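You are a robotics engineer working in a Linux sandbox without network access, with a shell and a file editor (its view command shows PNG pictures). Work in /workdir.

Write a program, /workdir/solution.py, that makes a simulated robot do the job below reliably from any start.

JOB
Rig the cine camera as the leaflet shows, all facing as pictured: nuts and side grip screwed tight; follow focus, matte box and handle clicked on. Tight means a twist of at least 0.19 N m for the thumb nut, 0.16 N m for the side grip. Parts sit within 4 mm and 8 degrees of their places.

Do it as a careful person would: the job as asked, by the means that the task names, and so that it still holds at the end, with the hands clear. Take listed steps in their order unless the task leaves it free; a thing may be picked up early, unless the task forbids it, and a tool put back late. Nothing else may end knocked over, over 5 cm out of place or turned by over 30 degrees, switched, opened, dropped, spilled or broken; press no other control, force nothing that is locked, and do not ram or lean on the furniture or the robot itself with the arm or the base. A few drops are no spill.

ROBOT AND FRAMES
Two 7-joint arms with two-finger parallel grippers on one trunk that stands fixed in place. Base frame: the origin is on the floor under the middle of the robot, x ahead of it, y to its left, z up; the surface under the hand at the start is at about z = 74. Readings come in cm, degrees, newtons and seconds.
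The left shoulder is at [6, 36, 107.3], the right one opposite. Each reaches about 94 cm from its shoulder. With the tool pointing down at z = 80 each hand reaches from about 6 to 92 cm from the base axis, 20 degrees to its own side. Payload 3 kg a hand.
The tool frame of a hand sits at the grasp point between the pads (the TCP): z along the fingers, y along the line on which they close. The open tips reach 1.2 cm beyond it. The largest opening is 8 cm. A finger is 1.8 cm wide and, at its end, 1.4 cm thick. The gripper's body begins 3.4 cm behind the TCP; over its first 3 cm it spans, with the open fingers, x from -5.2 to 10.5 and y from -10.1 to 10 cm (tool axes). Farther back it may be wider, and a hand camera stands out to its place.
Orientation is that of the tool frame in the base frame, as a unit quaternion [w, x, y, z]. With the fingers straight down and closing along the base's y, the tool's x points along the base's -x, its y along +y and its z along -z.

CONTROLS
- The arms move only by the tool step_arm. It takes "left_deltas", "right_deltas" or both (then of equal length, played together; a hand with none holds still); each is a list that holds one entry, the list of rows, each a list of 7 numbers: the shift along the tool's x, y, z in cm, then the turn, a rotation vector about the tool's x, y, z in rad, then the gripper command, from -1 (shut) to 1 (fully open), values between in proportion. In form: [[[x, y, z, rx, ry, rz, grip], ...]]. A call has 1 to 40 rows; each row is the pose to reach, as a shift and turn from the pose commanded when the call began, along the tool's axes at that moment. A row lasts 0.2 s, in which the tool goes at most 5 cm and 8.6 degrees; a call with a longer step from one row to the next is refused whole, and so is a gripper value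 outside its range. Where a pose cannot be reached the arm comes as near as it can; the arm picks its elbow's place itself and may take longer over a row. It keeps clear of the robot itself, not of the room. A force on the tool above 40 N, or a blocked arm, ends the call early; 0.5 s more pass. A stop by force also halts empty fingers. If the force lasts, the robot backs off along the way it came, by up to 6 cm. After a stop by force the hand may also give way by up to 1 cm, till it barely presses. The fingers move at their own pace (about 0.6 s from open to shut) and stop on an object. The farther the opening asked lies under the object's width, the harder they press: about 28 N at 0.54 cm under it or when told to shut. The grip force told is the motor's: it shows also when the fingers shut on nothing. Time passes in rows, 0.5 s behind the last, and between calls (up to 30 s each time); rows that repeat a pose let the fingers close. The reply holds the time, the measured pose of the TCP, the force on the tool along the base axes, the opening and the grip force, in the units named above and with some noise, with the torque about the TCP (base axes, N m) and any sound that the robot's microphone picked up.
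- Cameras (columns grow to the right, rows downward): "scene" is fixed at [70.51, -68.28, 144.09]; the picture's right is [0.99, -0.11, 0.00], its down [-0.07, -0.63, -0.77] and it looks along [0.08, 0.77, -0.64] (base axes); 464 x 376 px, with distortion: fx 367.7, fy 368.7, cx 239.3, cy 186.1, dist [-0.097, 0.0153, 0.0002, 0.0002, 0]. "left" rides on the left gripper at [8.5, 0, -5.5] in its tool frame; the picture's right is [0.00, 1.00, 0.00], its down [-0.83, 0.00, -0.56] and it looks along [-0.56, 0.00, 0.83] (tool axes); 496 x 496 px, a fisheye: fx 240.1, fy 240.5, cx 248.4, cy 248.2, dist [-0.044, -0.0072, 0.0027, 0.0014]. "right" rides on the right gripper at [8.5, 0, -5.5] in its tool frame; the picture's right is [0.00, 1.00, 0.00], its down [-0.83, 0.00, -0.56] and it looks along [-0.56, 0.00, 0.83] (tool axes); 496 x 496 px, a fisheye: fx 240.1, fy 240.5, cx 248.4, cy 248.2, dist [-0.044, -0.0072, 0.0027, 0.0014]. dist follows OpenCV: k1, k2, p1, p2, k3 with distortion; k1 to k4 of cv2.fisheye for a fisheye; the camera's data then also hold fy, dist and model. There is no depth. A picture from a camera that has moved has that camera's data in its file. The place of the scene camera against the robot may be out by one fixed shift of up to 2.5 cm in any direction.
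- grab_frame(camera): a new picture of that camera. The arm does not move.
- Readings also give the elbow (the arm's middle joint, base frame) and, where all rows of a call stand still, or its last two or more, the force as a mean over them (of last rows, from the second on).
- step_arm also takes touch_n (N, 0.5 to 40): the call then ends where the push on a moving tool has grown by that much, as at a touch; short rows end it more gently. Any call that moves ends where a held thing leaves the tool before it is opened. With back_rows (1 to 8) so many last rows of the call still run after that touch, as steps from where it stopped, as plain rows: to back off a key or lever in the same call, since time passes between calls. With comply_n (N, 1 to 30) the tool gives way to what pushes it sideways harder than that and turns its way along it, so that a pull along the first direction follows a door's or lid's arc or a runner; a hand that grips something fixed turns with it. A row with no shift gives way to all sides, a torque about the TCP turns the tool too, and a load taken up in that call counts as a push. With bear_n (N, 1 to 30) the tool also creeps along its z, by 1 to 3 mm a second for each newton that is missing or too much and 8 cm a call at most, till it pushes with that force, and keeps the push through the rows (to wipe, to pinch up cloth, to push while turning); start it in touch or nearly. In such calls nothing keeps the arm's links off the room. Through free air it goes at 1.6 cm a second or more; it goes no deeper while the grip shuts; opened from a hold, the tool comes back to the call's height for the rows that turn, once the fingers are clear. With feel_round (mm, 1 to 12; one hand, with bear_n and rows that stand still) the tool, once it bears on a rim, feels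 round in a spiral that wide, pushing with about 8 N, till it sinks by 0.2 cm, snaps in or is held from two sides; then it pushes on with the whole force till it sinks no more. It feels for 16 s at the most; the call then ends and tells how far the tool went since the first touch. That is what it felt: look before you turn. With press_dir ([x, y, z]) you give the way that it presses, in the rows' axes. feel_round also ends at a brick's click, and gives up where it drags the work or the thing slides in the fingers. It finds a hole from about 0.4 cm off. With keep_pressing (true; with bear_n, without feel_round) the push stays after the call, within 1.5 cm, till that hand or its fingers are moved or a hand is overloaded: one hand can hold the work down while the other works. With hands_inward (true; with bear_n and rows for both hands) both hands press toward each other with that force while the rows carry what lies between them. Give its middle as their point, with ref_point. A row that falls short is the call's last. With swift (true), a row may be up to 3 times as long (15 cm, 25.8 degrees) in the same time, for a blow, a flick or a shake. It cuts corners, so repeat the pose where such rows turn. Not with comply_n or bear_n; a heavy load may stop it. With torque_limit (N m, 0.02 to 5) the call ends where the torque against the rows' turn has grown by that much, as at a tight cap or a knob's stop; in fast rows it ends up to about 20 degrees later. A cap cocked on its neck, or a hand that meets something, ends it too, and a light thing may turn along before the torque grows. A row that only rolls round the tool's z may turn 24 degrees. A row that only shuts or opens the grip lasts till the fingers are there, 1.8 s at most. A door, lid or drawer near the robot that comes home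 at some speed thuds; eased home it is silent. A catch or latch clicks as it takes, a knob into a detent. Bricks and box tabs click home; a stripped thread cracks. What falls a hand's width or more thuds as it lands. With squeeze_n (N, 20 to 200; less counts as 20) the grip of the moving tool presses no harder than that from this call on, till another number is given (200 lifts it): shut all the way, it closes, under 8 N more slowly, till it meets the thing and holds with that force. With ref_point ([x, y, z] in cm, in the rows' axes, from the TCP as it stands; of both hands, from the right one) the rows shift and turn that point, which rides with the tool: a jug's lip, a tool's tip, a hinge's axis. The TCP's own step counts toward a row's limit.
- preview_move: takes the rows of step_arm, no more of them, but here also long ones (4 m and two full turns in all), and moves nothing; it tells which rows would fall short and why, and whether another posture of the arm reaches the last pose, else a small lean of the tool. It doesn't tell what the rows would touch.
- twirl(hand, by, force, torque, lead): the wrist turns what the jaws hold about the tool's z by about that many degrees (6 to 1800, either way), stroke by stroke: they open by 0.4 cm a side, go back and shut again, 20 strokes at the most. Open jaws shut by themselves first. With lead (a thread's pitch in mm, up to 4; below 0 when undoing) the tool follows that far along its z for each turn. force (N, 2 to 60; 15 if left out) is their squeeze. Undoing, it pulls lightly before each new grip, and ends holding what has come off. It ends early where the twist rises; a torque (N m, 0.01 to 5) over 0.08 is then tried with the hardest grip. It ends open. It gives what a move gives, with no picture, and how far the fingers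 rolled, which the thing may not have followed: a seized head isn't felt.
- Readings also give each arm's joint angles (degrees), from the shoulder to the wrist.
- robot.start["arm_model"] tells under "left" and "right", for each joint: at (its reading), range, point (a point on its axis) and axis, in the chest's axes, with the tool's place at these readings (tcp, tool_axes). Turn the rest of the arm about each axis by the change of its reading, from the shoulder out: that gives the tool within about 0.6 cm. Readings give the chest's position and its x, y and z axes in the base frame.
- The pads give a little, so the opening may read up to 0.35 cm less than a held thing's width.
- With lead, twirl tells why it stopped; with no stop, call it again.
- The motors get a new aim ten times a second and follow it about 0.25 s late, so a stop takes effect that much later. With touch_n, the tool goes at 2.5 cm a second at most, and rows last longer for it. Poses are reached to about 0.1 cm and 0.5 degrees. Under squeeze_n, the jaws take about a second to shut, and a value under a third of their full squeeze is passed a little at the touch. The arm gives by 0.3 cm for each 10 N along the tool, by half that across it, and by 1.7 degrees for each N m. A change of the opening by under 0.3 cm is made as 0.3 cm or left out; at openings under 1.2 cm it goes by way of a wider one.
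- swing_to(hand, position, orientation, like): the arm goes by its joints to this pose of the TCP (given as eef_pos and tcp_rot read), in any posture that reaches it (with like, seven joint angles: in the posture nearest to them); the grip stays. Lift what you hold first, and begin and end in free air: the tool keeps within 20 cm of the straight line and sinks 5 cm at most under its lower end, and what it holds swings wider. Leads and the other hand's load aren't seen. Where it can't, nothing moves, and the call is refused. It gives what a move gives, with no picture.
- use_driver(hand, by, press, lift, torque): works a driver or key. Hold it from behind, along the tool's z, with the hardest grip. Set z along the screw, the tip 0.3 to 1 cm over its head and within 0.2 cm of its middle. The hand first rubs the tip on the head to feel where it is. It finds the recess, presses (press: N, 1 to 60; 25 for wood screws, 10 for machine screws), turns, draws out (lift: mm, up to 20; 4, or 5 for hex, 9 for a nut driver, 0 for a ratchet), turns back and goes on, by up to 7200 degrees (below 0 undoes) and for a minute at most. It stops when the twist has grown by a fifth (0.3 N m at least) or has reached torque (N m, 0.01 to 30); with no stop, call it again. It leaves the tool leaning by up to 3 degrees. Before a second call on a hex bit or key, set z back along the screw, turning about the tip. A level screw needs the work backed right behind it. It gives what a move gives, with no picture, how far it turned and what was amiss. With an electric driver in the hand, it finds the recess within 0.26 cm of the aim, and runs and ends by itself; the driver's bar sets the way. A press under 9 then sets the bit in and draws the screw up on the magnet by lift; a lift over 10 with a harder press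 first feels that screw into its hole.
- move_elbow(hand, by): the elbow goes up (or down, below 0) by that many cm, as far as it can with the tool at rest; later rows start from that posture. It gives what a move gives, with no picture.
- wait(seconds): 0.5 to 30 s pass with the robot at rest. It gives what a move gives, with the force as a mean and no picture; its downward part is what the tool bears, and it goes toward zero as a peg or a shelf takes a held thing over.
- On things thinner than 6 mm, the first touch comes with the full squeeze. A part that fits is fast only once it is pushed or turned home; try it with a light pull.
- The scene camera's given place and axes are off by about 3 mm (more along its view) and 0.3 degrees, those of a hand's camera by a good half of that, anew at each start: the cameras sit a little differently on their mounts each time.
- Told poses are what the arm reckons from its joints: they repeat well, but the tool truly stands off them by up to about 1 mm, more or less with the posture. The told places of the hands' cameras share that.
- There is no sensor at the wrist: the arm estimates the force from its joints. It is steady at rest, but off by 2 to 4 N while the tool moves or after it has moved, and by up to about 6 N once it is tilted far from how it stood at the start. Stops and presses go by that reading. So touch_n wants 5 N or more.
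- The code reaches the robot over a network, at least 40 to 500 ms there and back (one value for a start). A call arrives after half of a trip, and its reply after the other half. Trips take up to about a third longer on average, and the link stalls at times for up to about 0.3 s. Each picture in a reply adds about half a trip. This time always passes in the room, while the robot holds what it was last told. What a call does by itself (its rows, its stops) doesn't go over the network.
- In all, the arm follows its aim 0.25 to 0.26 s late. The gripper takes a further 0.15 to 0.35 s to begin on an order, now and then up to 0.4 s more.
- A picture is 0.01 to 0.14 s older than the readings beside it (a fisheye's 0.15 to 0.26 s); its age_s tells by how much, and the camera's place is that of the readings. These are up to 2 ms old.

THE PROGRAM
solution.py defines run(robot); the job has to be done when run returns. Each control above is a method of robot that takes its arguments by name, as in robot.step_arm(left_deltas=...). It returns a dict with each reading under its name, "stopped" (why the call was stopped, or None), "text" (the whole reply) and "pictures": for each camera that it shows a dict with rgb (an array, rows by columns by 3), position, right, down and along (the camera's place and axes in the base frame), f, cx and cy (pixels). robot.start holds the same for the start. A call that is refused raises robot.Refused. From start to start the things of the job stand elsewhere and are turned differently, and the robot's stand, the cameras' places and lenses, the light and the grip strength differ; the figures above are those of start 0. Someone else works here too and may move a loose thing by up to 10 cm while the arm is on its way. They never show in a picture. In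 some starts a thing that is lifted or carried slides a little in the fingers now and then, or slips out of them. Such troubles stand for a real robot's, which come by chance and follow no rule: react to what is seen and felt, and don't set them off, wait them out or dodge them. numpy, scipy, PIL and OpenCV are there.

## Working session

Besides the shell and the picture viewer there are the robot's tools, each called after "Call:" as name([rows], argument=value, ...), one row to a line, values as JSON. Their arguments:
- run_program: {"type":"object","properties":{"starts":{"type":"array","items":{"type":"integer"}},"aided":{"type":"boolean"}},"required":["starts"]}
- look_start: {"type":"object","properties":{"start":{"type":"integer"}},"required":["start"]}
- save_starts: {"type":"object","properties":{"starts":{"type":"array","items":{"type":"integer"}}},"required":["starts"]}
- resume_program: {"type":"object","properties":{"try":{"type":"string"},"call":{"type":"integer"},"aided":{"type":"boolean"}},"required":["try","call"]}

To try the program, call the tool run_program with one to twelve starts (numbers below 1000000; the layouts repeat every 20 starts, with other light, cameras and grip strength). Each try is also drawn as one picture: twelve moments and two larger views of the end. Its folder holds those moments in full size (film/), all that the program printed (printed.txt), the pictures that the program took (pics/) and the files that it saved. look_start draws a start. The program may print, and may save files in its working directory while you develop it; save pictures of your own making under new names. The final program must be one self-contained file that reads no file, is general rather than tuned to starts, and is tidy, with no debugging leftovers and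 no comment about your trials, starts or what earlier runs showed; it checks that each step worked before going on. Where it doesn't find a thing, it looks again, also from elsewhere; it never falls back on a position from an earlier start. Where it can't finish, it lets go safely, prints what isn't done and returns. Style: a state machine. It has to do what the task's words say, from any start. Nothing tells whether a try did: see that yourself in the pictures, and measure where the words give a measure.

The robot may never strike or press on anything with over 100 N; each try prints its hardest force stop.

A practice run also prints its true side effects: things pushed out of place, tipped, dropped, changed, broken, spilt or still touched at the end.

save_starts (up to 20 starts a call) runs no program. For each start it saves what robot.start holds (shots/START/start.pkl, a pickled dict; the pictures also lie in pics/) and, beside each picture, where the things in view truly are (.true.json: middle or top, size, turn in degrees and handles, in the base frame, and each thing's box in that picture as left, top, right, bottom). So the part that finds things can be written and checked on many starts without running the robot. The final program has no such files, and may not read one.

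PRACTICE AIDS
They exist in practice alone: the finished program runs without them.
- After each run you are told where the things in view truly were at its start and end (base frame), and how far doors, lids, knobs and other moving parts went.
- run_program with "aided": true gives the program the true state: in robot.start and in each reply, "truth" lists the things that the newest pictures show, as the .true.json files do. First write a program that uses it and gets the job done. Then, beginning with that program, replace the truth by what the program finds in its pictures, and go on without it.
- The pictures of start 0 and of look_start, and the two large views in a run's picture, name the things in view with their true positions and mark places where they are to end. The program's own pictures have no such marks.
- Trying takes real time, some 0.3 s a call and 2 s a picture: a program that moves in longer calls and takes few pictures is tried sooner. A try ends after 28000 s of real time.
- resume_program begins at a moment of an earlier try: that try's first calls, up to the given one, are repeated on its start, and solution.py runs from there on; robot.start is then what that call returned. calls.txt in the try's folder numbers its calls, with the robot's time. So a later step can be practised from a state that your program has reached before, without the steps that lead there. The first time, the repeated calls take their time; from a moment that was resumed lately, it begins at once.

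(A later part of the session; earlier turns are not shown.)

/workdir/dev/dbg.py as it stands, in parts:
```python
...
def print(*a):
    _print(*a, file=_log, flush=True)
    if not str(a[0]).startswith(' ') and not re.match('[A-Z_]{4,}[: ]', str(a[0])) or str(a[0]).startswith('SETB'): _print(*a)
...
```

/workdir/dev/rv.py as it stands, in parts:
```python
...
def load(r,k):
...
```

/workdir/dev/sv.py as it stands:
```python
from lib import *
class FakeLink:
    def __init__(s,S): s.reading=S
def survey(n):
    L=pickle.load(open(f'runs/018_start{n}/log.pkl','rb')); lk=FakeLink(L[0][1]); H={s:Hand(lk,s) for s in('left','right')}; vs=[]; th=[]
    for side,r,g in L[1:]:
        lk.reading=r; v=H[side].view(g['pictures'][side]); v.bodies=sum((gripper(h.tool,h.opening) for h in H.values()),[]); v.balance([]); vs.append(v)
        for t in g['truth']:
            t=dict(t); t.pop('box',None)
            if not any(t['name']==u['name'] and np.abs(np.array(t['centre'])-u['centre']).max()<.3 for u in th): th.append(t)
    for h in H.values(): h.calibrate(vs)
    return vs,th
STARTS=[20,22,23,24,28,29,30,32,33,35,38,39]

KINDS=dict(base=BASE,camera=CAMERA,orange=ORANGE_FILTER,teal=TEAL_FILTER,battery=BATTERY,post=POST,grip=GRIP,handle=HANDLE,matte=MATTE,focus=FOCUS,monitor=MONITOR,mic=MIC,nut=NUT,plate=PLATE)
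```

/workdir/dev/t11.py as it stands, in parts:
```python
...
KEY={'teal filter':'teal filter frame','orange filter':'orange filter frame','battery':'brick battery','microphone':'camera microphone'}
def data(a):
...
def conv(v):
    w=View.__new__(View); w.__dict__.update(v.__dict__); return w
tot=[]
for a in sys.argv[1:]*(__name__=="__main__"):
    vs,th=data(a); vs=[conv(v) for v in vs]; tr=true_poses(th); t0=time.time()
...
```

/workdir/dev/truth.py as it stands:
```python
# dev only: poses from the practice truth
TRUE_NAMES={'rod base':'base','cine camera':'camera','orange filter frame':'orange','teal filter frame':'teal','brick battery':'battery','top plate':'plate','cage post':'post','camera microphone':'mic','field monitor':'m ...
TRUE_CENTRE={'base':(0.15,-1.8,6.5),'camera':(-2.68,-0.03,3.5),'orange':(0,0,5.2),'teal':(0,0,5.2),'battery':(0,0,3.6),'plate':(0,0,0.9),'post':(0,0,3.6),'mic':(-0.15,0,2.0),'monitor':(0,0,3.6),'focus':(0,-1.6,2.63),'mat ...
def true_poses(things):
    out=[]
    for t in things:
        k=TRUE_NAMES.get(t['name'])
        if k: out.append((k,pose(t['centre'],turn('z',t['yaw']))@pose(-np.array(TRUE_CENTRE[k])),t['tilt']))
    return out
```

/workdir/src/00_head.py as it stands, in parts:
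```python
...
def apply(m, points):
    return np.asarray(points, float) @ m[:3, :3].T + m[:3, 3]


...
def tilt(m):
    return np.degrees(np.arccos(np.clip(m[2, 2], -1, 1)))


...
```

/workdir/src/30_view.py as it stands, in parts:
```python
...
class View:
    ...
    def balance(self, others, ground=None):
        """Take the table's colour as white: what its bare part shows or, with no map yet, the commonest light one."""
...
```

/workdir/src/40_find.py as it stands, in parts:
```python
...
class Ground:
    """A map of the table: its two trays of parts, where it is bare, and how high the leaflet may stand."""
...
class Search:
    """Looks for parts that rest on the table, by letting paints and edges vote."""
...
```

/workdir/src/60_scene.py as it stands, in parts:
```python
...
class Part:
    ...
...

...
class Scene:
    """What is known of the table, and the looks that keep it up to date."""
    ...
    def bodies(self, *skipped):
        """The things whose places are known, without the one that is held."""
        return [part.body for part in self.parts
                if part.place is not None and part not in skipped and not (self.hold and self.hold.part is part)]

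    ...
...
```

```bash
        self.place = self.last = None
        self.fastened = self.mounted = False
        self.wound, self.setbacks, self.doubted = 0, 0, []

    @property
    def body(self):
        return self.kind.shape, self.place

    @property
    def centre(self):
        return apply(self.place, self.kind.shape.centre)

    def lose(self):
        """Forget the part's place, so that it is searched for anew."""
        self.last, self.place = self.centre, None

    def doubt(self):
        """Lose the part, and think less of finding it at the same place again."""
        self.lose()
        self.doubted = self.doubted[-2:] + [self.last]

    def credit(self, fit):
        """A fit's merit, weighed with how likely the part is to lie so."""
        centre = apply(fit.place, self.kind.shape.centre)
        suspect = any(np.linalg.norm(centre - spot) < 2 for spot in self.doubted)
        far = self.last is not None and np.linalg.norm((centre - self.last)[:2]) > 25
        return fit.merit * (1.15 if tilt(fit.place) < 25 else 1) * (0.6 if suspect else 1) * (0.75 if far else 1)

    def seats(self):
        return [self.host.place @ self.seat @ twin for twin in self.kind.twins()]

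    def seat_near(self, place):
        return min(self.seats(), key=lambda seat: gap_between(seat, place)[1])

    def sits(self, place):
        """Whether the part is at its seat when it is at that place."""
        seat, top = self.seat_near(place), self.kind.pinches[0].centre
        angle = gap_between(seat, place)[1] if self.kind.fold else tilt(inverse(seat) @ place)
        return np.linalg.norm(apply(seat, top) - apply(place, top)) < 0.35 and angle < 5


def leaflet():
    """The base, then the parts in the order of the leaflet's steps."""
    base = Part("rod base", BASE)
    matte = Part("matte box", MATTE, base, (-10.65, 0, 1.95), 1.4, 180, clicks=True)
    plate = Part("top plate", PLATE, base, (2.73, 0, 11.17), 1.9, -90)
    handle = Part("top handle", HANDLE, plate, (2.1, 0, 0.77), 0.95, 0, clicks=True)
    return [base,
            Part("follow focus", FOCUS, base, (-4.73, 0, 1.98), 1.4, 90, clicks=True),
            Part("side grip", GRIP, base, (10.96, -7.5, 0.98), 1.22, -90, winding=1440, torque=0.16),
            *(Part("cage post", POST, base, (4.83, side * 4.2, 3.97), 9.1, side * 90) for side in BOTH),
            Part("cine camera", CAMERA, base, (2.43, 0, 3.97), 0.55, 180),
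            matte,
            Part("teal filter", TEAL_FILTER, matte, (1.78, 0, 2.63), 7.97, 180),
            Part("orange filter", ORANGE_FILTER, matte, (-0.01, 0, 2.63), 7.97, 180),
            plate,
            *(Part("thumb nut", NUT, base, (4.83, side * 4.2, 11.94), 1.1, side * 90, winding=2190, torque=0.19)
              for side in BOTH),
            Part("microphone", MIC, plate, (-2.2, 4.0, 0.77), 0.95, 0),
            Part("battery", BATTERY, base, (10.62, 0, 3.97), 1.4, -90),
            handle,
            Part("field monitor", MONITOR, handle, (0, 0, 4.98), 0.95, -90)]


''')
sub('60_scene.py','slides on down to THREAD over its seat, takes `winding` degrees to get there, and\n    is tight at `torque`.','slides on down to `thread` over its seat, is turned home by `winding` degrees,\n    and is tight at `torque`.')
cut('60_scene.py','    def take_stock(self, views):',None,'''    def at_seat(self, part, views):
        """The fit of a part that should be at its seat."""
        return self.fit(part, part.seats()[0], views, (0.15, 0.15, 0.15, 1.5, 1.5, 1.5))

    def take_stock(self, views):
        """Bring all places up to date from views of the whole table."""
        if self.ground is None:
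            rough = Ground(views, [])
            for view in views:
                view.balance([], rough)
        ground = self.ground or Ground(views, [])
        if self.base.place is not None and not self.refit_rig(views, 0.5) and not self.find_rig(views):
            raise Lost("the rod base isn't to be seen")
        loose = [part for part in self.parts if not part.mounted and not (self.hold and self.hold.part is part)]
        for part in loose:
            if part.place is not None and part is not self.base:
                near = nearest_views(views, part.centre)
                if not near or not self.refit_loose(part, near, CLEAR):
                    part.lose()
        missing = sorted((part for part in loose if part.place is None), key=lambda part: SEARCH_ORDER.index(part.kind))
        search = missing and Search(views, ground, self.bodies())
        for need in (CLEAR, LIKELY):
            for part in missing:
                fit = part.place is None and self.seek(part, search)
                if fit and fit.merit > need:
                    part.place = part.kind.tidied(fit.place)
        if self.ground is None or not self.base.mounted:
            self.ground = Ground(views, self.bodies())

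    def candidates(self, part, search):
        """Lists of fits for a part, from its likelier ways to lie to the less likely ones."""
        kind, others = part.kind, self.bodies(part)
        if part.last is not None and part.host.mounted:
            yield [self.at_seat(part, search.views)]
        yield search.fits(kind, [shifted(kind.rests[0], lift * UP) for lift in {0, kind.perch}], others)
        yield search.fits(kind, kind.rests[1:], others)
        if part.last is not None:
            yield Rummage(search.views, self.ground, others, part.last).fits(kind, kind.tumbles(), others)

    def seek(self, part, search):
        """The most credible fit of a part, or None."""
        fits = []
        for more in self.candidates(part, search):
            fits += more
            if max(map(part.credit, fits), default=0) > SURE:
                break
        return max(fits, key=part.credit, default=None)

    def find_rig(self, views):
        rig, back = self.rig(), inverse(self.base.place)
        kind = Kind([solid.moved(back @ part.place) for part in rig for solid in part.kind.shape.solids], [])
        fits = Search(views, self.ground, []).fits(kind, kind.rests[:1], self.bodies(*rig))
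        fit = max(fits, key=lambda fit: fit.merit, default=None)
        if fit and fit.merit > FAINT:
            self.put(self.base, kind.tidied(fit.place))
            return self.refit_rig(views, 0.3)
        return False

    def check_rig(self, views):
        """Take a part off the list of mounted ones where it is plainly somewhere else."""
        for part in self.rig()[1:]:
            near = nearest_views(views, part.centre)
            fit = near and self.at_seat(part, near)
            if fit and (fit.merit < FAINT or not part.sits(fit.place)):
                part.last = part.centre
                fit = self.seek(part, Search(views, self.ground, self.bodies(part)))
                if part.credit(fit) > SURE and not part.sits(fit.place):
                    part.place, part.mounted = part.kind.tidied(fit.place), False


SEARCH_ORDER = [BASE, ORANGE_FILTER, TEAL_FILTER, BATTERY, CAMERA, POST, GRIP, HANDLE, MATTE, FOCUS, NUT, PLATE, MIC,
                MONITOR]
''')
sub('35_fit.py','SURE, CLEAR, LIKELY, FAINT = 0.5,','SURE, CLEAR, LIKELY, FAINT = 0.57,')
sub('70_plan.py','''        """Poses from the hand's aim to `end`: up, across over everything, and down; or None."""''','''        """Poses from the hand's aim up and across over everything, and poses from there down to `end`; or None."""''',
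'''                    path = between(start, first, 0, step) + [first] + across + [last] + between(last, end, 0, 3) + [end]
                    if hand.arm.follow(path, hand.joints, 6):
                        return path
''','''                    legs = between(start, first, 0, step) + [first] + across + [last], between(last, end, 0, 0.5) + [end]
                    if hand.arm.follow(legs[0] + legs[1][::-8][::-1], hand.joints, 6):
                        return legs
''')
EOF
python3 /tmp/e4.py && cat > src/80_job.py <<'EOF'


# ---------------------------------------------------------------- the state machine

STATIONS = [[((50, 38), 0), ((68, 38), 0), ((68, 12), 0), ((50, 12), 0)],
            [((44, 54), 0), ((62, 52), 40), ((58, 28), -60), ((72, 24), 0), ((62, 2), 0), ((44, 4), -30)]]


class Job:
    """Each state is a method that does its step, checks it and returns the next state."""

    def __init__(self, robot):
        self.link = Link(robot)
        self.scene = Scene(self.link)
        self.planner = Planner(self.scene)
        self.part, self.move = self.scene.base, None
        self.misses, self.lost = 0, False

    def run(self):
        state = self.survey
        while state:
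            try:
                state = state()
            except Trouble as trouble:
                print(f"{self.part.name}: {trouble}")
                self.part.setbacks += 1
                self.lost = isinstance(trouble, Lost)
                state = self.recover if self.part.setbacks <= 8 else None
        self.finish()

    # Motions and checks that several states share.

    def go(self, hand, poses, **options):
        """Play the poses; a stop, a shortfall or a lost load is trouble."""
        reply = hand.play(poses, **options)
        self.check_hold()
        if reply["stopped"] or gap_between(hand.tool, poses[-1])[0] > 1.0:
            raise Trouble(f"the {hand.side} hand was held up: {reply['stopped'] or 'it fell short'}")

    def travel(self, hand, end):
        """Send the other hand home, and bring this one over everything to `end`."""
        other = self.scene.other(hand)
        if gap_between(other.tool, other.home)[0] > 3 and end is not hand.home:
            self.travel(other, other.home)
        legs = self.planner.route(hand, end)
        if not legs and gap_between(hand.tool, hand.home)[0] > 3 and end is not hand.home:
            self.travel(hand, hand.home)
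            legs = self.planner.route(hand, end)
        if not legs:
            raise Trouble(f"the {hand.side} hand finds no way")
        across, down = legs
        if len(down) > 3:
            self.go(hand, across)
            self.go(hand, down, touch_n=12)
        else:
            self.go(hand, across + down)
        hand.trim()

    def look_from(self, hand, tool):
        """A view from that pose, or from as much higher as the rig asks."""
        scene = self.scene
        hanging = lowest(gripper(tool, 8) + scene.load(hand, tool))
        top = max((apply(place, shape.corners)[:, 2].max() for shape, place in scene.bodies()), default=0)
        self.travel(hand, shifted(tool, max(0, top + 3 - hanging) * UP))
        return scene.look(hand)

    def look_round(self, spot):
        """Views of one spot from several sides."""
        hand = self.scene.hands[int(spot[1] < 0)]
        tools = [pose((*spot[:2], 99), turn("z", hand.sign * yaw) @ DOWN) @ pose((4, 0, 0)) for yaw in (70, -50, -150)]
        return [self.look_from(hand, tool) for tool in tools if hand.reaches(backed(tool, -STANDOFF))]

    def check_hold(self):
        hold = self.scene.hold
        if hold and not hold.firm():
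            self.scene.hold = None
            if hold.part is not self.scene.base:
                hold.part.place = hold.where()
                hold.part.lose()
            raise Trouble("it slipped out of the fingers")

    def open_hand(self, opening):
        hold = self.scene.hold
        self.scene.put(hold.part, hold.where())
        self.scene.hold = None
        hold.hand.open_to(opening)

    def close_hand(self):
        pinch, hand = self.move.pinch, self.move.hand
        opening = hand.asked
        hand.open_to(8 if pinch.inside else 0)
        if abs(hand.opening - pinch.width) > 0.5:
            hand.open_to(opening)
            raise Trouble("the fingers didn't close on it")

    def draw_back(self, hand):
        near, far = backed(hand.aim, 1.5), backed(hand.aim, STANDOFF)
        self.go(hand, between(hand.aim, near, 0, 0.75) + between(near, far, 0, 2) + [far])

    def let_go(self, opening):
        self.open_hand(opening)
        self.draw_back(self.move.hand)

    def lower(self):
        """Put what is held straight down on whatever is under it."""
        if self.scene.hold:
            hand = self.scene.hold.hand
            drop = lowest(self.scene.load(hand, hand.tool) + gripper(hand.tool, hand.opening)) - TABLE + 1
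            hand.play(between(hand.aim, shifted(hand.aim, -drop * UP), 0, 0.25),
                      touch_n=22 if self.part is self.scene.base else 7)
            self.let_go(self.move.parting)

    def divert(self):
        """Make a free spot of the table the held part's goal."""
        move, kind = copy.copy(self.move), self.part.kind
        rest = np.argmax([place[2, :3] @ self.scene.hold.where()[2, :3] for place in kind.rests])
        if next(self.planner.placings(self.part, move, rest), None) is not None:
            self.move = move

    def seated(self):
        """Whether the held part is down on its seat, or on the start of its thread."""
        part = self.part
        x, y, z = (inverse(self.move.goal) @ self.scene.hold.where())[:3, 3]
        return np.hypot(x, y) < 0.7 and z < part.thread + min(0.5, 0.55 * (part.entry - part.thread))

    def over_goal(self, height):
        return self.scene.hold.tool_for(self.move.goal @ pose((0, 0, height)))

    # The states.

    def survey(self):
        """Look over the whole table, from other stations after a miss, and find all things."""
        scene, part, views = self.scene, self.part, []
        for hand in scene.hands:
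            for (x, y), yaw in STATIONS[self.misses % len(STATIONS)]:
                views.append(self.look_from(hand, pose((x, hand.sign * y, 103), turn("z", hand.sign * yaw) @ DOWN)))
        if part.place is None and part.last is not None:
            views += self.look_round(part.last)
        if scene.ground is None:
            for hand in scene.hands:
                hand.calibrate(views)
        self.misses += 1
        scene.take_stock(views)
        if part.place is None:
            raise Trouble("it isn't to be seen")
        self.misses -= 1
        if scene.hold:
            return self.bring
        scene.check_rig(views)
        return None if all(part.mounted for part in scene.parts) else self.choose

    def choose(self):
        """Go on with the leaflet's next part; after the last one, look the rig over."""
        part = self.part = next((part for part in self.scene.parts if not part.mounted), self.part)
        if part.mounted or part.place is None:
            return self.survey
        if part.fastened and part.sits(part.place):
            part.place, part.mounted = part.seat_near(part.place), True
            return self.choose
        return self.plan

    def plan(self):
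        part, planner = self.part, self.planner
        if part is self.scene.base:
            goal = planner.base_goal() if part.setbacks < 5 else None
            self.move = None if goal is None else planner.base_move(goal)
            if self.move is None:
                part.mounted = True
                return self.choose
        else:
            self.move = planner.mounting(part, part.place) or planner.parking(part)
            if self.move is None:
                self.part, self.move = planner.clearing(part)
            if self.move is None:
                part.doubt()
                raise Trouble("no hand can take it as it lies")
        return self.approach

    def approach(self):
        """Stand the open hand off the part and make sure of the part's place."""
        part, move, hand = self.part, self.move, self.move.hand
        planned = part.place
        hand.open_to(move.opening)
        self.travel(hand, backed(planned @ move.grip, STANDOFF))
        if not self.scene.refit_loose(part, [self.scene.look(hand)]):
            if part is not self.scene.base:
                part.doubt()
            raise Trouble("it is no longer where it was seen")
        part.place = min((part.place @ twin for twin in part.kind.twins()),
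                         key=lambda place: gap_between(place, planned)[1])
        distance, angle = gap_between(planned, part.place)
        return self.plan if distance > 1.2 or angle > 20 else self.grasp

    def grasp(self):
        part, move, hand = self.part, self.move, self.move.hand
        tool = part.place @ move.grip
        self.go(hand, between(hand.aim, backed(tool, STANDOFF - 1)))
        near = backed(tool, 1)
        hand.play(between(hand.aim, near, 0, 0.5) + between(near, tool, 0, 0.25) + [tool], touch_n=7)
        if gap_between(hand.tool, tool)[0] > 0.4:
            raise Trouble("the fingers met something on the way to it")
        self.close_hand()
        self.scene.hold = Hold(hand, part)
        if move.path:
            return self.shift_base
        if move.mounts and (part.clicks or part.winding) and self.seated():
            return self.fasten
        part.fastened, part.wound = False, 0
        self.go(hand, between(hand.aim, shifted(hand.aim, 2.4 * UP), 0, 0.5), touch_n=20)
        return self.bring

    def shift_base(self):
        """Carry the base just over the trays' rims, or drag it, and see where it has come to stand."""
        move, hand, hold = self.move, self.move.hand, self.scene.hold
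        lift = 2.3 * UP * move.pinch.inside
        self.go(hand, between(hand.aim, shifted(hand.aim, lift), 0, 0.4)
                + [shifted(hold.tool_for(place), lift) for place in move.path])
        self.go(hand, between(hand.aim, hold.tool_for(move.goal), 0, 0.4) + [hold.tool_for(move.goal)])
        self.let_go(move.parting)
        if not self.scene.refit_rig([self.scene.look(hand)], 0.8):
            raise Trouble("it isn't where it was set down")
        return self.choose

    def bring(self):
        return self.align if self.move.mounts else self.set_down

    def set_down(self):
        """Put the part on a free spot of the table, to take it anew."""
        scene, move, hand = self.scene, self.move, self.move.hand
        self.travel(hand, shifted(scene.hold.tool_for(move.goal), 5 * UP))
        scene.refit_held([scene.look(hand)])
        tool = scene.hold.tool_for(move.goal)
        self.go(hand, between(hand.aim, shifted(tool, 1.5 * UP), None, 1.0))
        hand.play(between(hand.aim, shifted(tool, -0.6 * UP), 0, 0.15), touch_n=6)
        self.check_hold()
        self.let_go(move.parting)
        self.part.place = self.part.kind.tidied(self.part.place)
        if not scene.refit_loose(self.part, [scene.look(hand)]):
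            raise Trouble("it didn't stay where it was set down")
        return self.choose

    def align(self):
        """Hover over the seat and look, till the part hangs right above it."""
        scene, part, move, hand = self.scene, self.part, self.move, self.move.hand
        views = []
        for attempt in range(5):
            move.goal = part.seat_near(move.goal)
            hover = self.over_goal(part.entry + (0.6 if attempt else 3.5))
            if attempt:
                self.go(hand, between(hand.aim, hover, None, 0.5) + [hover], touch_n=8)
                hand.trim()
            else:
                self.travel(hand, hover)
            views = views[-1:] + [scene.look(hand)]
            if not scene.refit_rig(views, 0.15 if attempt else 0.4):
                raise Lost("the rig is no longer where it was seen")
            if part.host is not scene.base:
                fit = scene.fit(part.host, part.host.place, views, (0.08, 0.08, 0.05, 0.4, 0.4, 0.8))
                part.host.place = fit.place if fit.merit > FAINT else part.host.place
            scene.refit_held(views)
            move.goal = part.seat_near(move.goal)
            distance, angle = gap_between(hand.tool, self.over_goal(part.entry + 0.6))
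            if attempt and distance < 0.4 and angle < 2.5:
                return self.insert
        raise Trouble("it doesn't come to hang over its seat")

    def insert(self):
        """Lower the part onto its seat; where it lands on a rim, feel for the way in."""
        part, hand = self.part, self.move.hand
        self.link.sounds.clear()
        hand.settle(self.over_goal(part.entry + 0.35))
        heights = part.entry - 0.3, min(part.entry - 0.3, part.thread + 0.5), part.thread - 0.45
        marks = [hand.aim] + [self.over_goal(height) for height in heights]
        hand.play([tool for a, b, step in zip(marks, marks[1:], (0.15, 0.5, 0.15)) for tool in between(a, b, 0, step)],
                  touch_n=7)
        self.check_hold()
        if not self.seated():
            down = -hand.aim[:3, :3].T @ self.move.goal[:3, 2]
            hand.play([hand.aim] * 2, feel_round=4, bear_n=12, press_dir=down.tolist())
            self.check_hold()
        if not self.seated():
            raise Trouble("it doesn't go onto its seat")
        return self.fasten

    def fasten(self):
        """Screw or click the part on; a catch under it that has sprung open is pushed home too."""
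        if self.part.winding:
            return self.screw
        return self.click if self.part.clicks or self.link.last_catch() == "pop" else self.release

    def click(self):
        """Push the part home till its catch is heard, or holds against a light pull."""
        hand = self.move.hand
        rest = hand.tool
        for depth in (1.15, 1.6):
            if self.link.last_catch() in (None, "pop"):
                hand.play(between(hand.aim, shifted(rest, -depth * UP), 0, 0.15), touch_n=30)
                hand.play(between(hand.aim, shifted(rest, -0.1 * UP), 0, 0.5))
                self.check_hold()
        if self.part.clicks and self.link.last_catch() in (None, "pop"):
            rest = hand.tool
            if not hand.play(between(hand.aim, shifted(rest, 0.8 * UP), 0, 0.1), touch_n=9)["stopped"]:
                raise Trouble("it didn't click")
            hand.settle(rest)
        return self.release

    def screw(self):
        """Turn the part down its thread stroke by stroke, then on in short strokes till two find it tight."""
        part, move, hand = self.part, self.move, self.move.hand
        wide = move.pinch.width + 0.9
        self.open_hand(wide)
        tool = pose(apply(move.goal, move.pinch.centre) - 0.15 * UP, turn("z", heading(hand.tool) + 180) @ DOWN)
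        axis, half = self.planner.stroke(hand, part, tool, wide)
        tight = 0
        while tight < 2:
            if part.wound > part.winding + 540:
                part.wound = part.winding
                raise Trouble("it doesn't come tight")
            sweep = np.clip(part.winding - part.wound, 30, 2 * half)
            hand.roll(axis, -half, 22)
            self.close_hand()
            if part.wound >= part.winding:
                tight += bool(hand.roll(axis, 15 - half, 3, torque_limit=part.torque + 0.04)["stopped"])
            hand.roll(backed(axis, -part.thread * sweep / part.winding), sweep - half, 16 if sweep > 30 else 5)
            hand.open_to(wide)
            part.wound += sweep
        return self.release

    def release(self):
        """Let go, and see that the part sits at its seat."""
        scene, part, hand = self.scene, self.part, self.move.hand
        if scene.hold:
            self.open_hand(self.move.parting)
        part.place, part.fastened = self.move.goal, True
        self.draw_back(hand)
        fit = scene.at_seat(part, [scene.look(hand)])
        if fit.merit < FAINT or not part.sits(fit.place):
            part.lose()
            raise Trouble("it isn't seen at its seat")
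        part.mounted = True
        return self.choose

    def recover(self):
        """After trouble: get the hand clear, then try again with what it holds, or see anew where everything is."""
        scene, part, hold = self.scene, self.part, self.scene.hold
        hand = self.move.hand if self.move else None
        if hold and part is scene.base:
            self.lower()
        elif hold:
            if hand.play(between(hand.aim, shifted(hand.aim, 2.5 * UP), 0, 0.25), touch_n=12)["stopped"]:
                self.check_hold()
                self.lower()
        elif hand and hand.aim[2, 3] < 100 and hand.arm.follow([backed(hand.aim, 4)], hand.joints):
            hand.play(between(hand.aim, backed(hand.aim, 4), 0, 0.8))
        if self.lost or not scene.hold:
            return self.survey
        hold.tries += 1
        if hold.tries > 2 and part.kind.upright:
            self.divert()
        return self.bring

    def finish(self):
        """Put down what is held, take both hands clear and tell what is left to do."""
        steps = [self.divert, self.set_down] if self.scene.hold and self.part is not self.scene.base else []
        steps += [self.lower] + [lambda hand=hand: self.travel(hand, hand.home) for hand in self.scene.hands]
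        for step in steps:
            try:
                step()
            except Trouble as trouble:
                print(trouble)
        left = [part.name for part in self.scene.parts[1:] if not part.mounted]
        print("Not done: " + ", ".join(left) if left else "The camera is rigged.")


def run(robot):
    Job(robot).run()
EOF
cat > /tmp/e5.py <<'EOF'
import sys; sys.path.insert(0,'dev')
from sub import *
sub('50_arm.py','''        self.sounds += re.findall(r"heard: (.*)", reply["text"])
        return reply
''','''        self.sounds += re.findall("snap|click|pop", " ".join(re.findall("heard: (.*)", reply["text"])))
        return reply

    def last_catch(self):
        """The last sound of a catch: a snap or click as it takes, a pop as it lets go."""
        return self.sounds[-1] if self.sounds else None
''')
sub('60_scene.py','''        return abs(self.hand.opening - self.width) < 0.6
''','''        return abs(self.hand.opening - self.width) < 0.6 and "left the tool" not in self.hand.link.reading["text"]
''','''        if part.last is not None and part.host.mounted:''','''        if part.last is not None and part.host.mounted:''')
sub('/workdir/dev/dbg.py',"print('     height %.2f' % self.height())","print('     height %.2f' % (inverse(self.move.goal) @ self.scene.hold.where())[2, 3])",
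"('run', 'check_hold', 'height', 'seated')","('run', 'check_hold', 'seated', 'close_hand', 'fasten')")
sub('/workdir/dev/mock.py',"sc.take_stock=lambda v:None","sc.take_stock=sc.check_rig=lambda v:None")
EOF
python3 /tmp/e5.py; sed -i 's/"on the row.s line" in reply/"on the row'"'"'s line" in reply/' src/50_arm.py; export OMP_NUM_THREADS=1 OPENBLAS_NUM_THREADS=1; python3 dev/mock.py 29 38 | cut -c1-150; sed -i 's/020_start21 020_start22/021_start25 021_start26/; s/020_start24 020_start39/021_start27 021_start31/' dev/r11.sh; bash dev/r11.sh
```

```text
start 29
   rod base r p0 MOVE lean 0/0 op 4.3/4.3 goal [54. -7. 74.] -90 cam -101 (1.0s) from [58. -9.] 101 n31 inside True
   follow focus l p2 MOVE lean 41/60 op 7.2/7.2 goal [51. 48. 74.] 0 cam -90 (0.1s)
   top plate r p1 mount lean 1/0 op 3.0/3.0 goal [ 54. -10.  85.] -90 cam -90 (0.2s)
   battery l p0 mount lean 0/0 op 7.4/7.4 goal [ 54. -18.  78.] 90 cam 180 (0.6s)
The camera is rigged.
   sim 914 cpu 7
start 38
   rod base l p0 MOVE lean 0/0 op 4.3/4.3 goal [58. 10. 74.] -80 cam 85 (1.2s) from [80. 10.] 105 n36 inside True
   follow focus l p5 MOVE lean 23/24 op 5.1/5.1 goal [60. 61. 75.] -6 cam -106 (0.4s)
   follow focus l p2 MOVE lean 31/60 op 7.2/7.2 goal [58. 62. 74.] 180 cam 80 (0.2s)
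   top plate r p1 mount lean 1/0 op 3.0/3.0 goal [59.  8. 85.] -80 cam -90 (0.1s)
   battery l p0 mount lean 0/0 op 7.4/7.4 goal [60. -0. 78.] -80 cam -180 (0.4s)
The camera is rigged.
   sim 979 cpu 8
22 17s bas 57*76, ora 59*84, !!mic 64*90 (0.4 1 0)
23 16s bas 55*75
24 20s bas 56*80, cam 54*90, ora 55*79
28 18s bas 57*79, cam 54*84, tea 57*86, ora 57*78
29 18s bas 58*79, foc 66*75
30 25s bas 55*74, cam 53*82, tea 57*86, ora 57*81
021_start25 15s bas 59*80
021_start26 21s bas 57*80, foc 60*82, ora 54*84
[0.68412517 0.89076679]
32 22s bas 54*78, cam 53*87, tea 55*87, ora 54*82, !!mic 74*98 (0.5 1 0)
33 19s bas 51*77, cam 50*81, tea 58*85, ora 55*85, !!mic 58*89 (0.4 2 0)
35 18s bas 56*75, cam 54*80, ora 61*78
38 20s bas 59*76, cam 52*79, ora 59*83
39 24s bas 54*75, foc 61*80, ora 54*79
20 19s bas 55*75, cam 58*86, tea 57*86, ora 55*82
021_start27 17s 
021_start31 16s bas 54*79, ora 57*82
[0.6760833  0.88497801]
```

```bash
cd /workdir && cat > dev/t12.py <<'EOF'
# seek test: t12.py RUN first last part-index [x y]
from sv import *
import rv
from t11 import conv, KEY, data
_G={}
def scene_at(run,a,b):
    if run not in _G:
        vs,th=data(run); vs=[conv(v) for v in vs]; first=rv.load(run,8).parts
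        g=Ground(vs,[])
        for v in vs: v.balance([],g)
        _G[run]=Ground(vs,[p.body for p in first if p.place is not None])
    raw=[rv.load(run,k) for k in range(a,b+1)]; sc=Scene.__new__(Scene); sc.parts=raw[0].parts; sc.base=sc.parts[0]; sc.hold=None; sc.ground=_G[run]
    th=[]
    for v in raw:
        for t in v.truth:
            if not any(t['name']==u['name'] and np.abs(np.array(t['centre'])-u['centre']).max()<.3 for u in th): th.append(t)
    return sc,[conv(v) for v in raw],th
def report(run,a,b,i,spot=None,top=3):
    sc,vs,th=scene_at(run,a,b); p=sc.parts[i]; k=TRUE_NAMES[KEY.get(p.name,p.name)]; p.place=None
    tr=[t for t in th if TRUE_NAMES.get(t['name'])==k and not any(q.kind is p.kind and q.place is not None and np.linalg.norm(q.centre-t['centre'])<1 for q in sc.parts)]
    print(run,p.name,'truth',[(t['centre'],t['yaw'],t['tilt']) for t in tr])
    if not tr: return
    p.last=np.array(spot+[80.]) if spot else np.array(tr[0]['centre'])+(4,-3,0); t0=time.time(); best=[]
    for n,fs in enumerate(sc.candidates(p,Search(vs,sc.ground,sc.bodies()))):
        fs=sorted(enumerate(fs),key=lambda f:-p.credit(f[1]))[:top]; best+=[f for _,f in fs]
        print('  stage',n,'%.0fs'%(time.time()-t0),' | '.join('#%d %.2f*%.2f=%.2f e%.1f t%.0f'%(j,f.score,f.agreement,f.merit,np.linalg.norm(apply(f.place,TRUE_CENTRE[k])-tr[0]['centre']),tilt(f.place)) for j,f in fs),flush=True)
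    return sc,vs,p,max(best,key=p.credit),tr
if __name__=='__main__':
    a=sys.argv; report(a[1],int(a[2]),int(a[3]),int(a[4]),[float(x) for x in a[5:]] or None)
EOF
grep -A22 "slipped" runs/021_start27/log.txt | grep view | head -9 | awk '{printf "%s ",$3}'; export OMP_NUM_THREADS=1 OPENBLAS_NUM_THREADS=1; f=$(grep -A22 "slipped" runs/021_start27/log.txt | grep view | head -1 | awk '{print $3}'); python3 dev/t12.py 021_start27 $f $((f+7)) 9
```

```text
64 65 66 67 68 69 70 71 021_start27 top plate truth [([55.3, -15.2, 80.3], -90.0, 0)]
  stage 0 1s #0 0.16*0.47=0.08 e9.1 t1
  stage 1 3s #18 0.42*0.88=0.37 e60.0 t6 | #6 0.38*0.89=0.34 e57.3 t9 | #11 0.41*0.82=0.34 e54.1 t21
  stage 2 6s #1 0.61*0.84=0.51 e48.3 t179 | #0 0.60*0.84=0.51 e48.3 t179 | #8 0.42*0.85=0.35 e46.4 t99
  stage 3 18s #4 0.69*0.97=0.67 e1.0 t179 | #9 0.68*0.97=0.67 e1.0 t180 | #5 0.68*0.97=0.67 e1.1 t180
```

```bash
cd /workdir; ls; wc -l src/*.py; cat dev/mkdev.sh; cat mk.sh
```

```text
__pycache__
dev
mk.sh
pics
runs
shots
solution.py
src
start0
v
    90 src/00_head.py
   161 src/10_shape.py
   143 src/20_models.py
   115 src/25_kinds.py
   133 src/30_view.py
   132 src/35_fit.py
   260 src/40_find.py
   232 src/50_arm.py
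   252 src/60_scene.py
   242 src/70_plan.py
   376 src/80_job.py
  2136 total
cd /workdir; ./mk.sh src/*.py dev/truth.py dev/dbg.py "$@"; sed -i "s/self.part.setbacks <= 8/self.part.setbacks <= ${LIMIT:-3}/" solution.py
#!/bin/bash
cd /workdir; cat "$@" > solution.py; python3 -m py_compile solution.py
```

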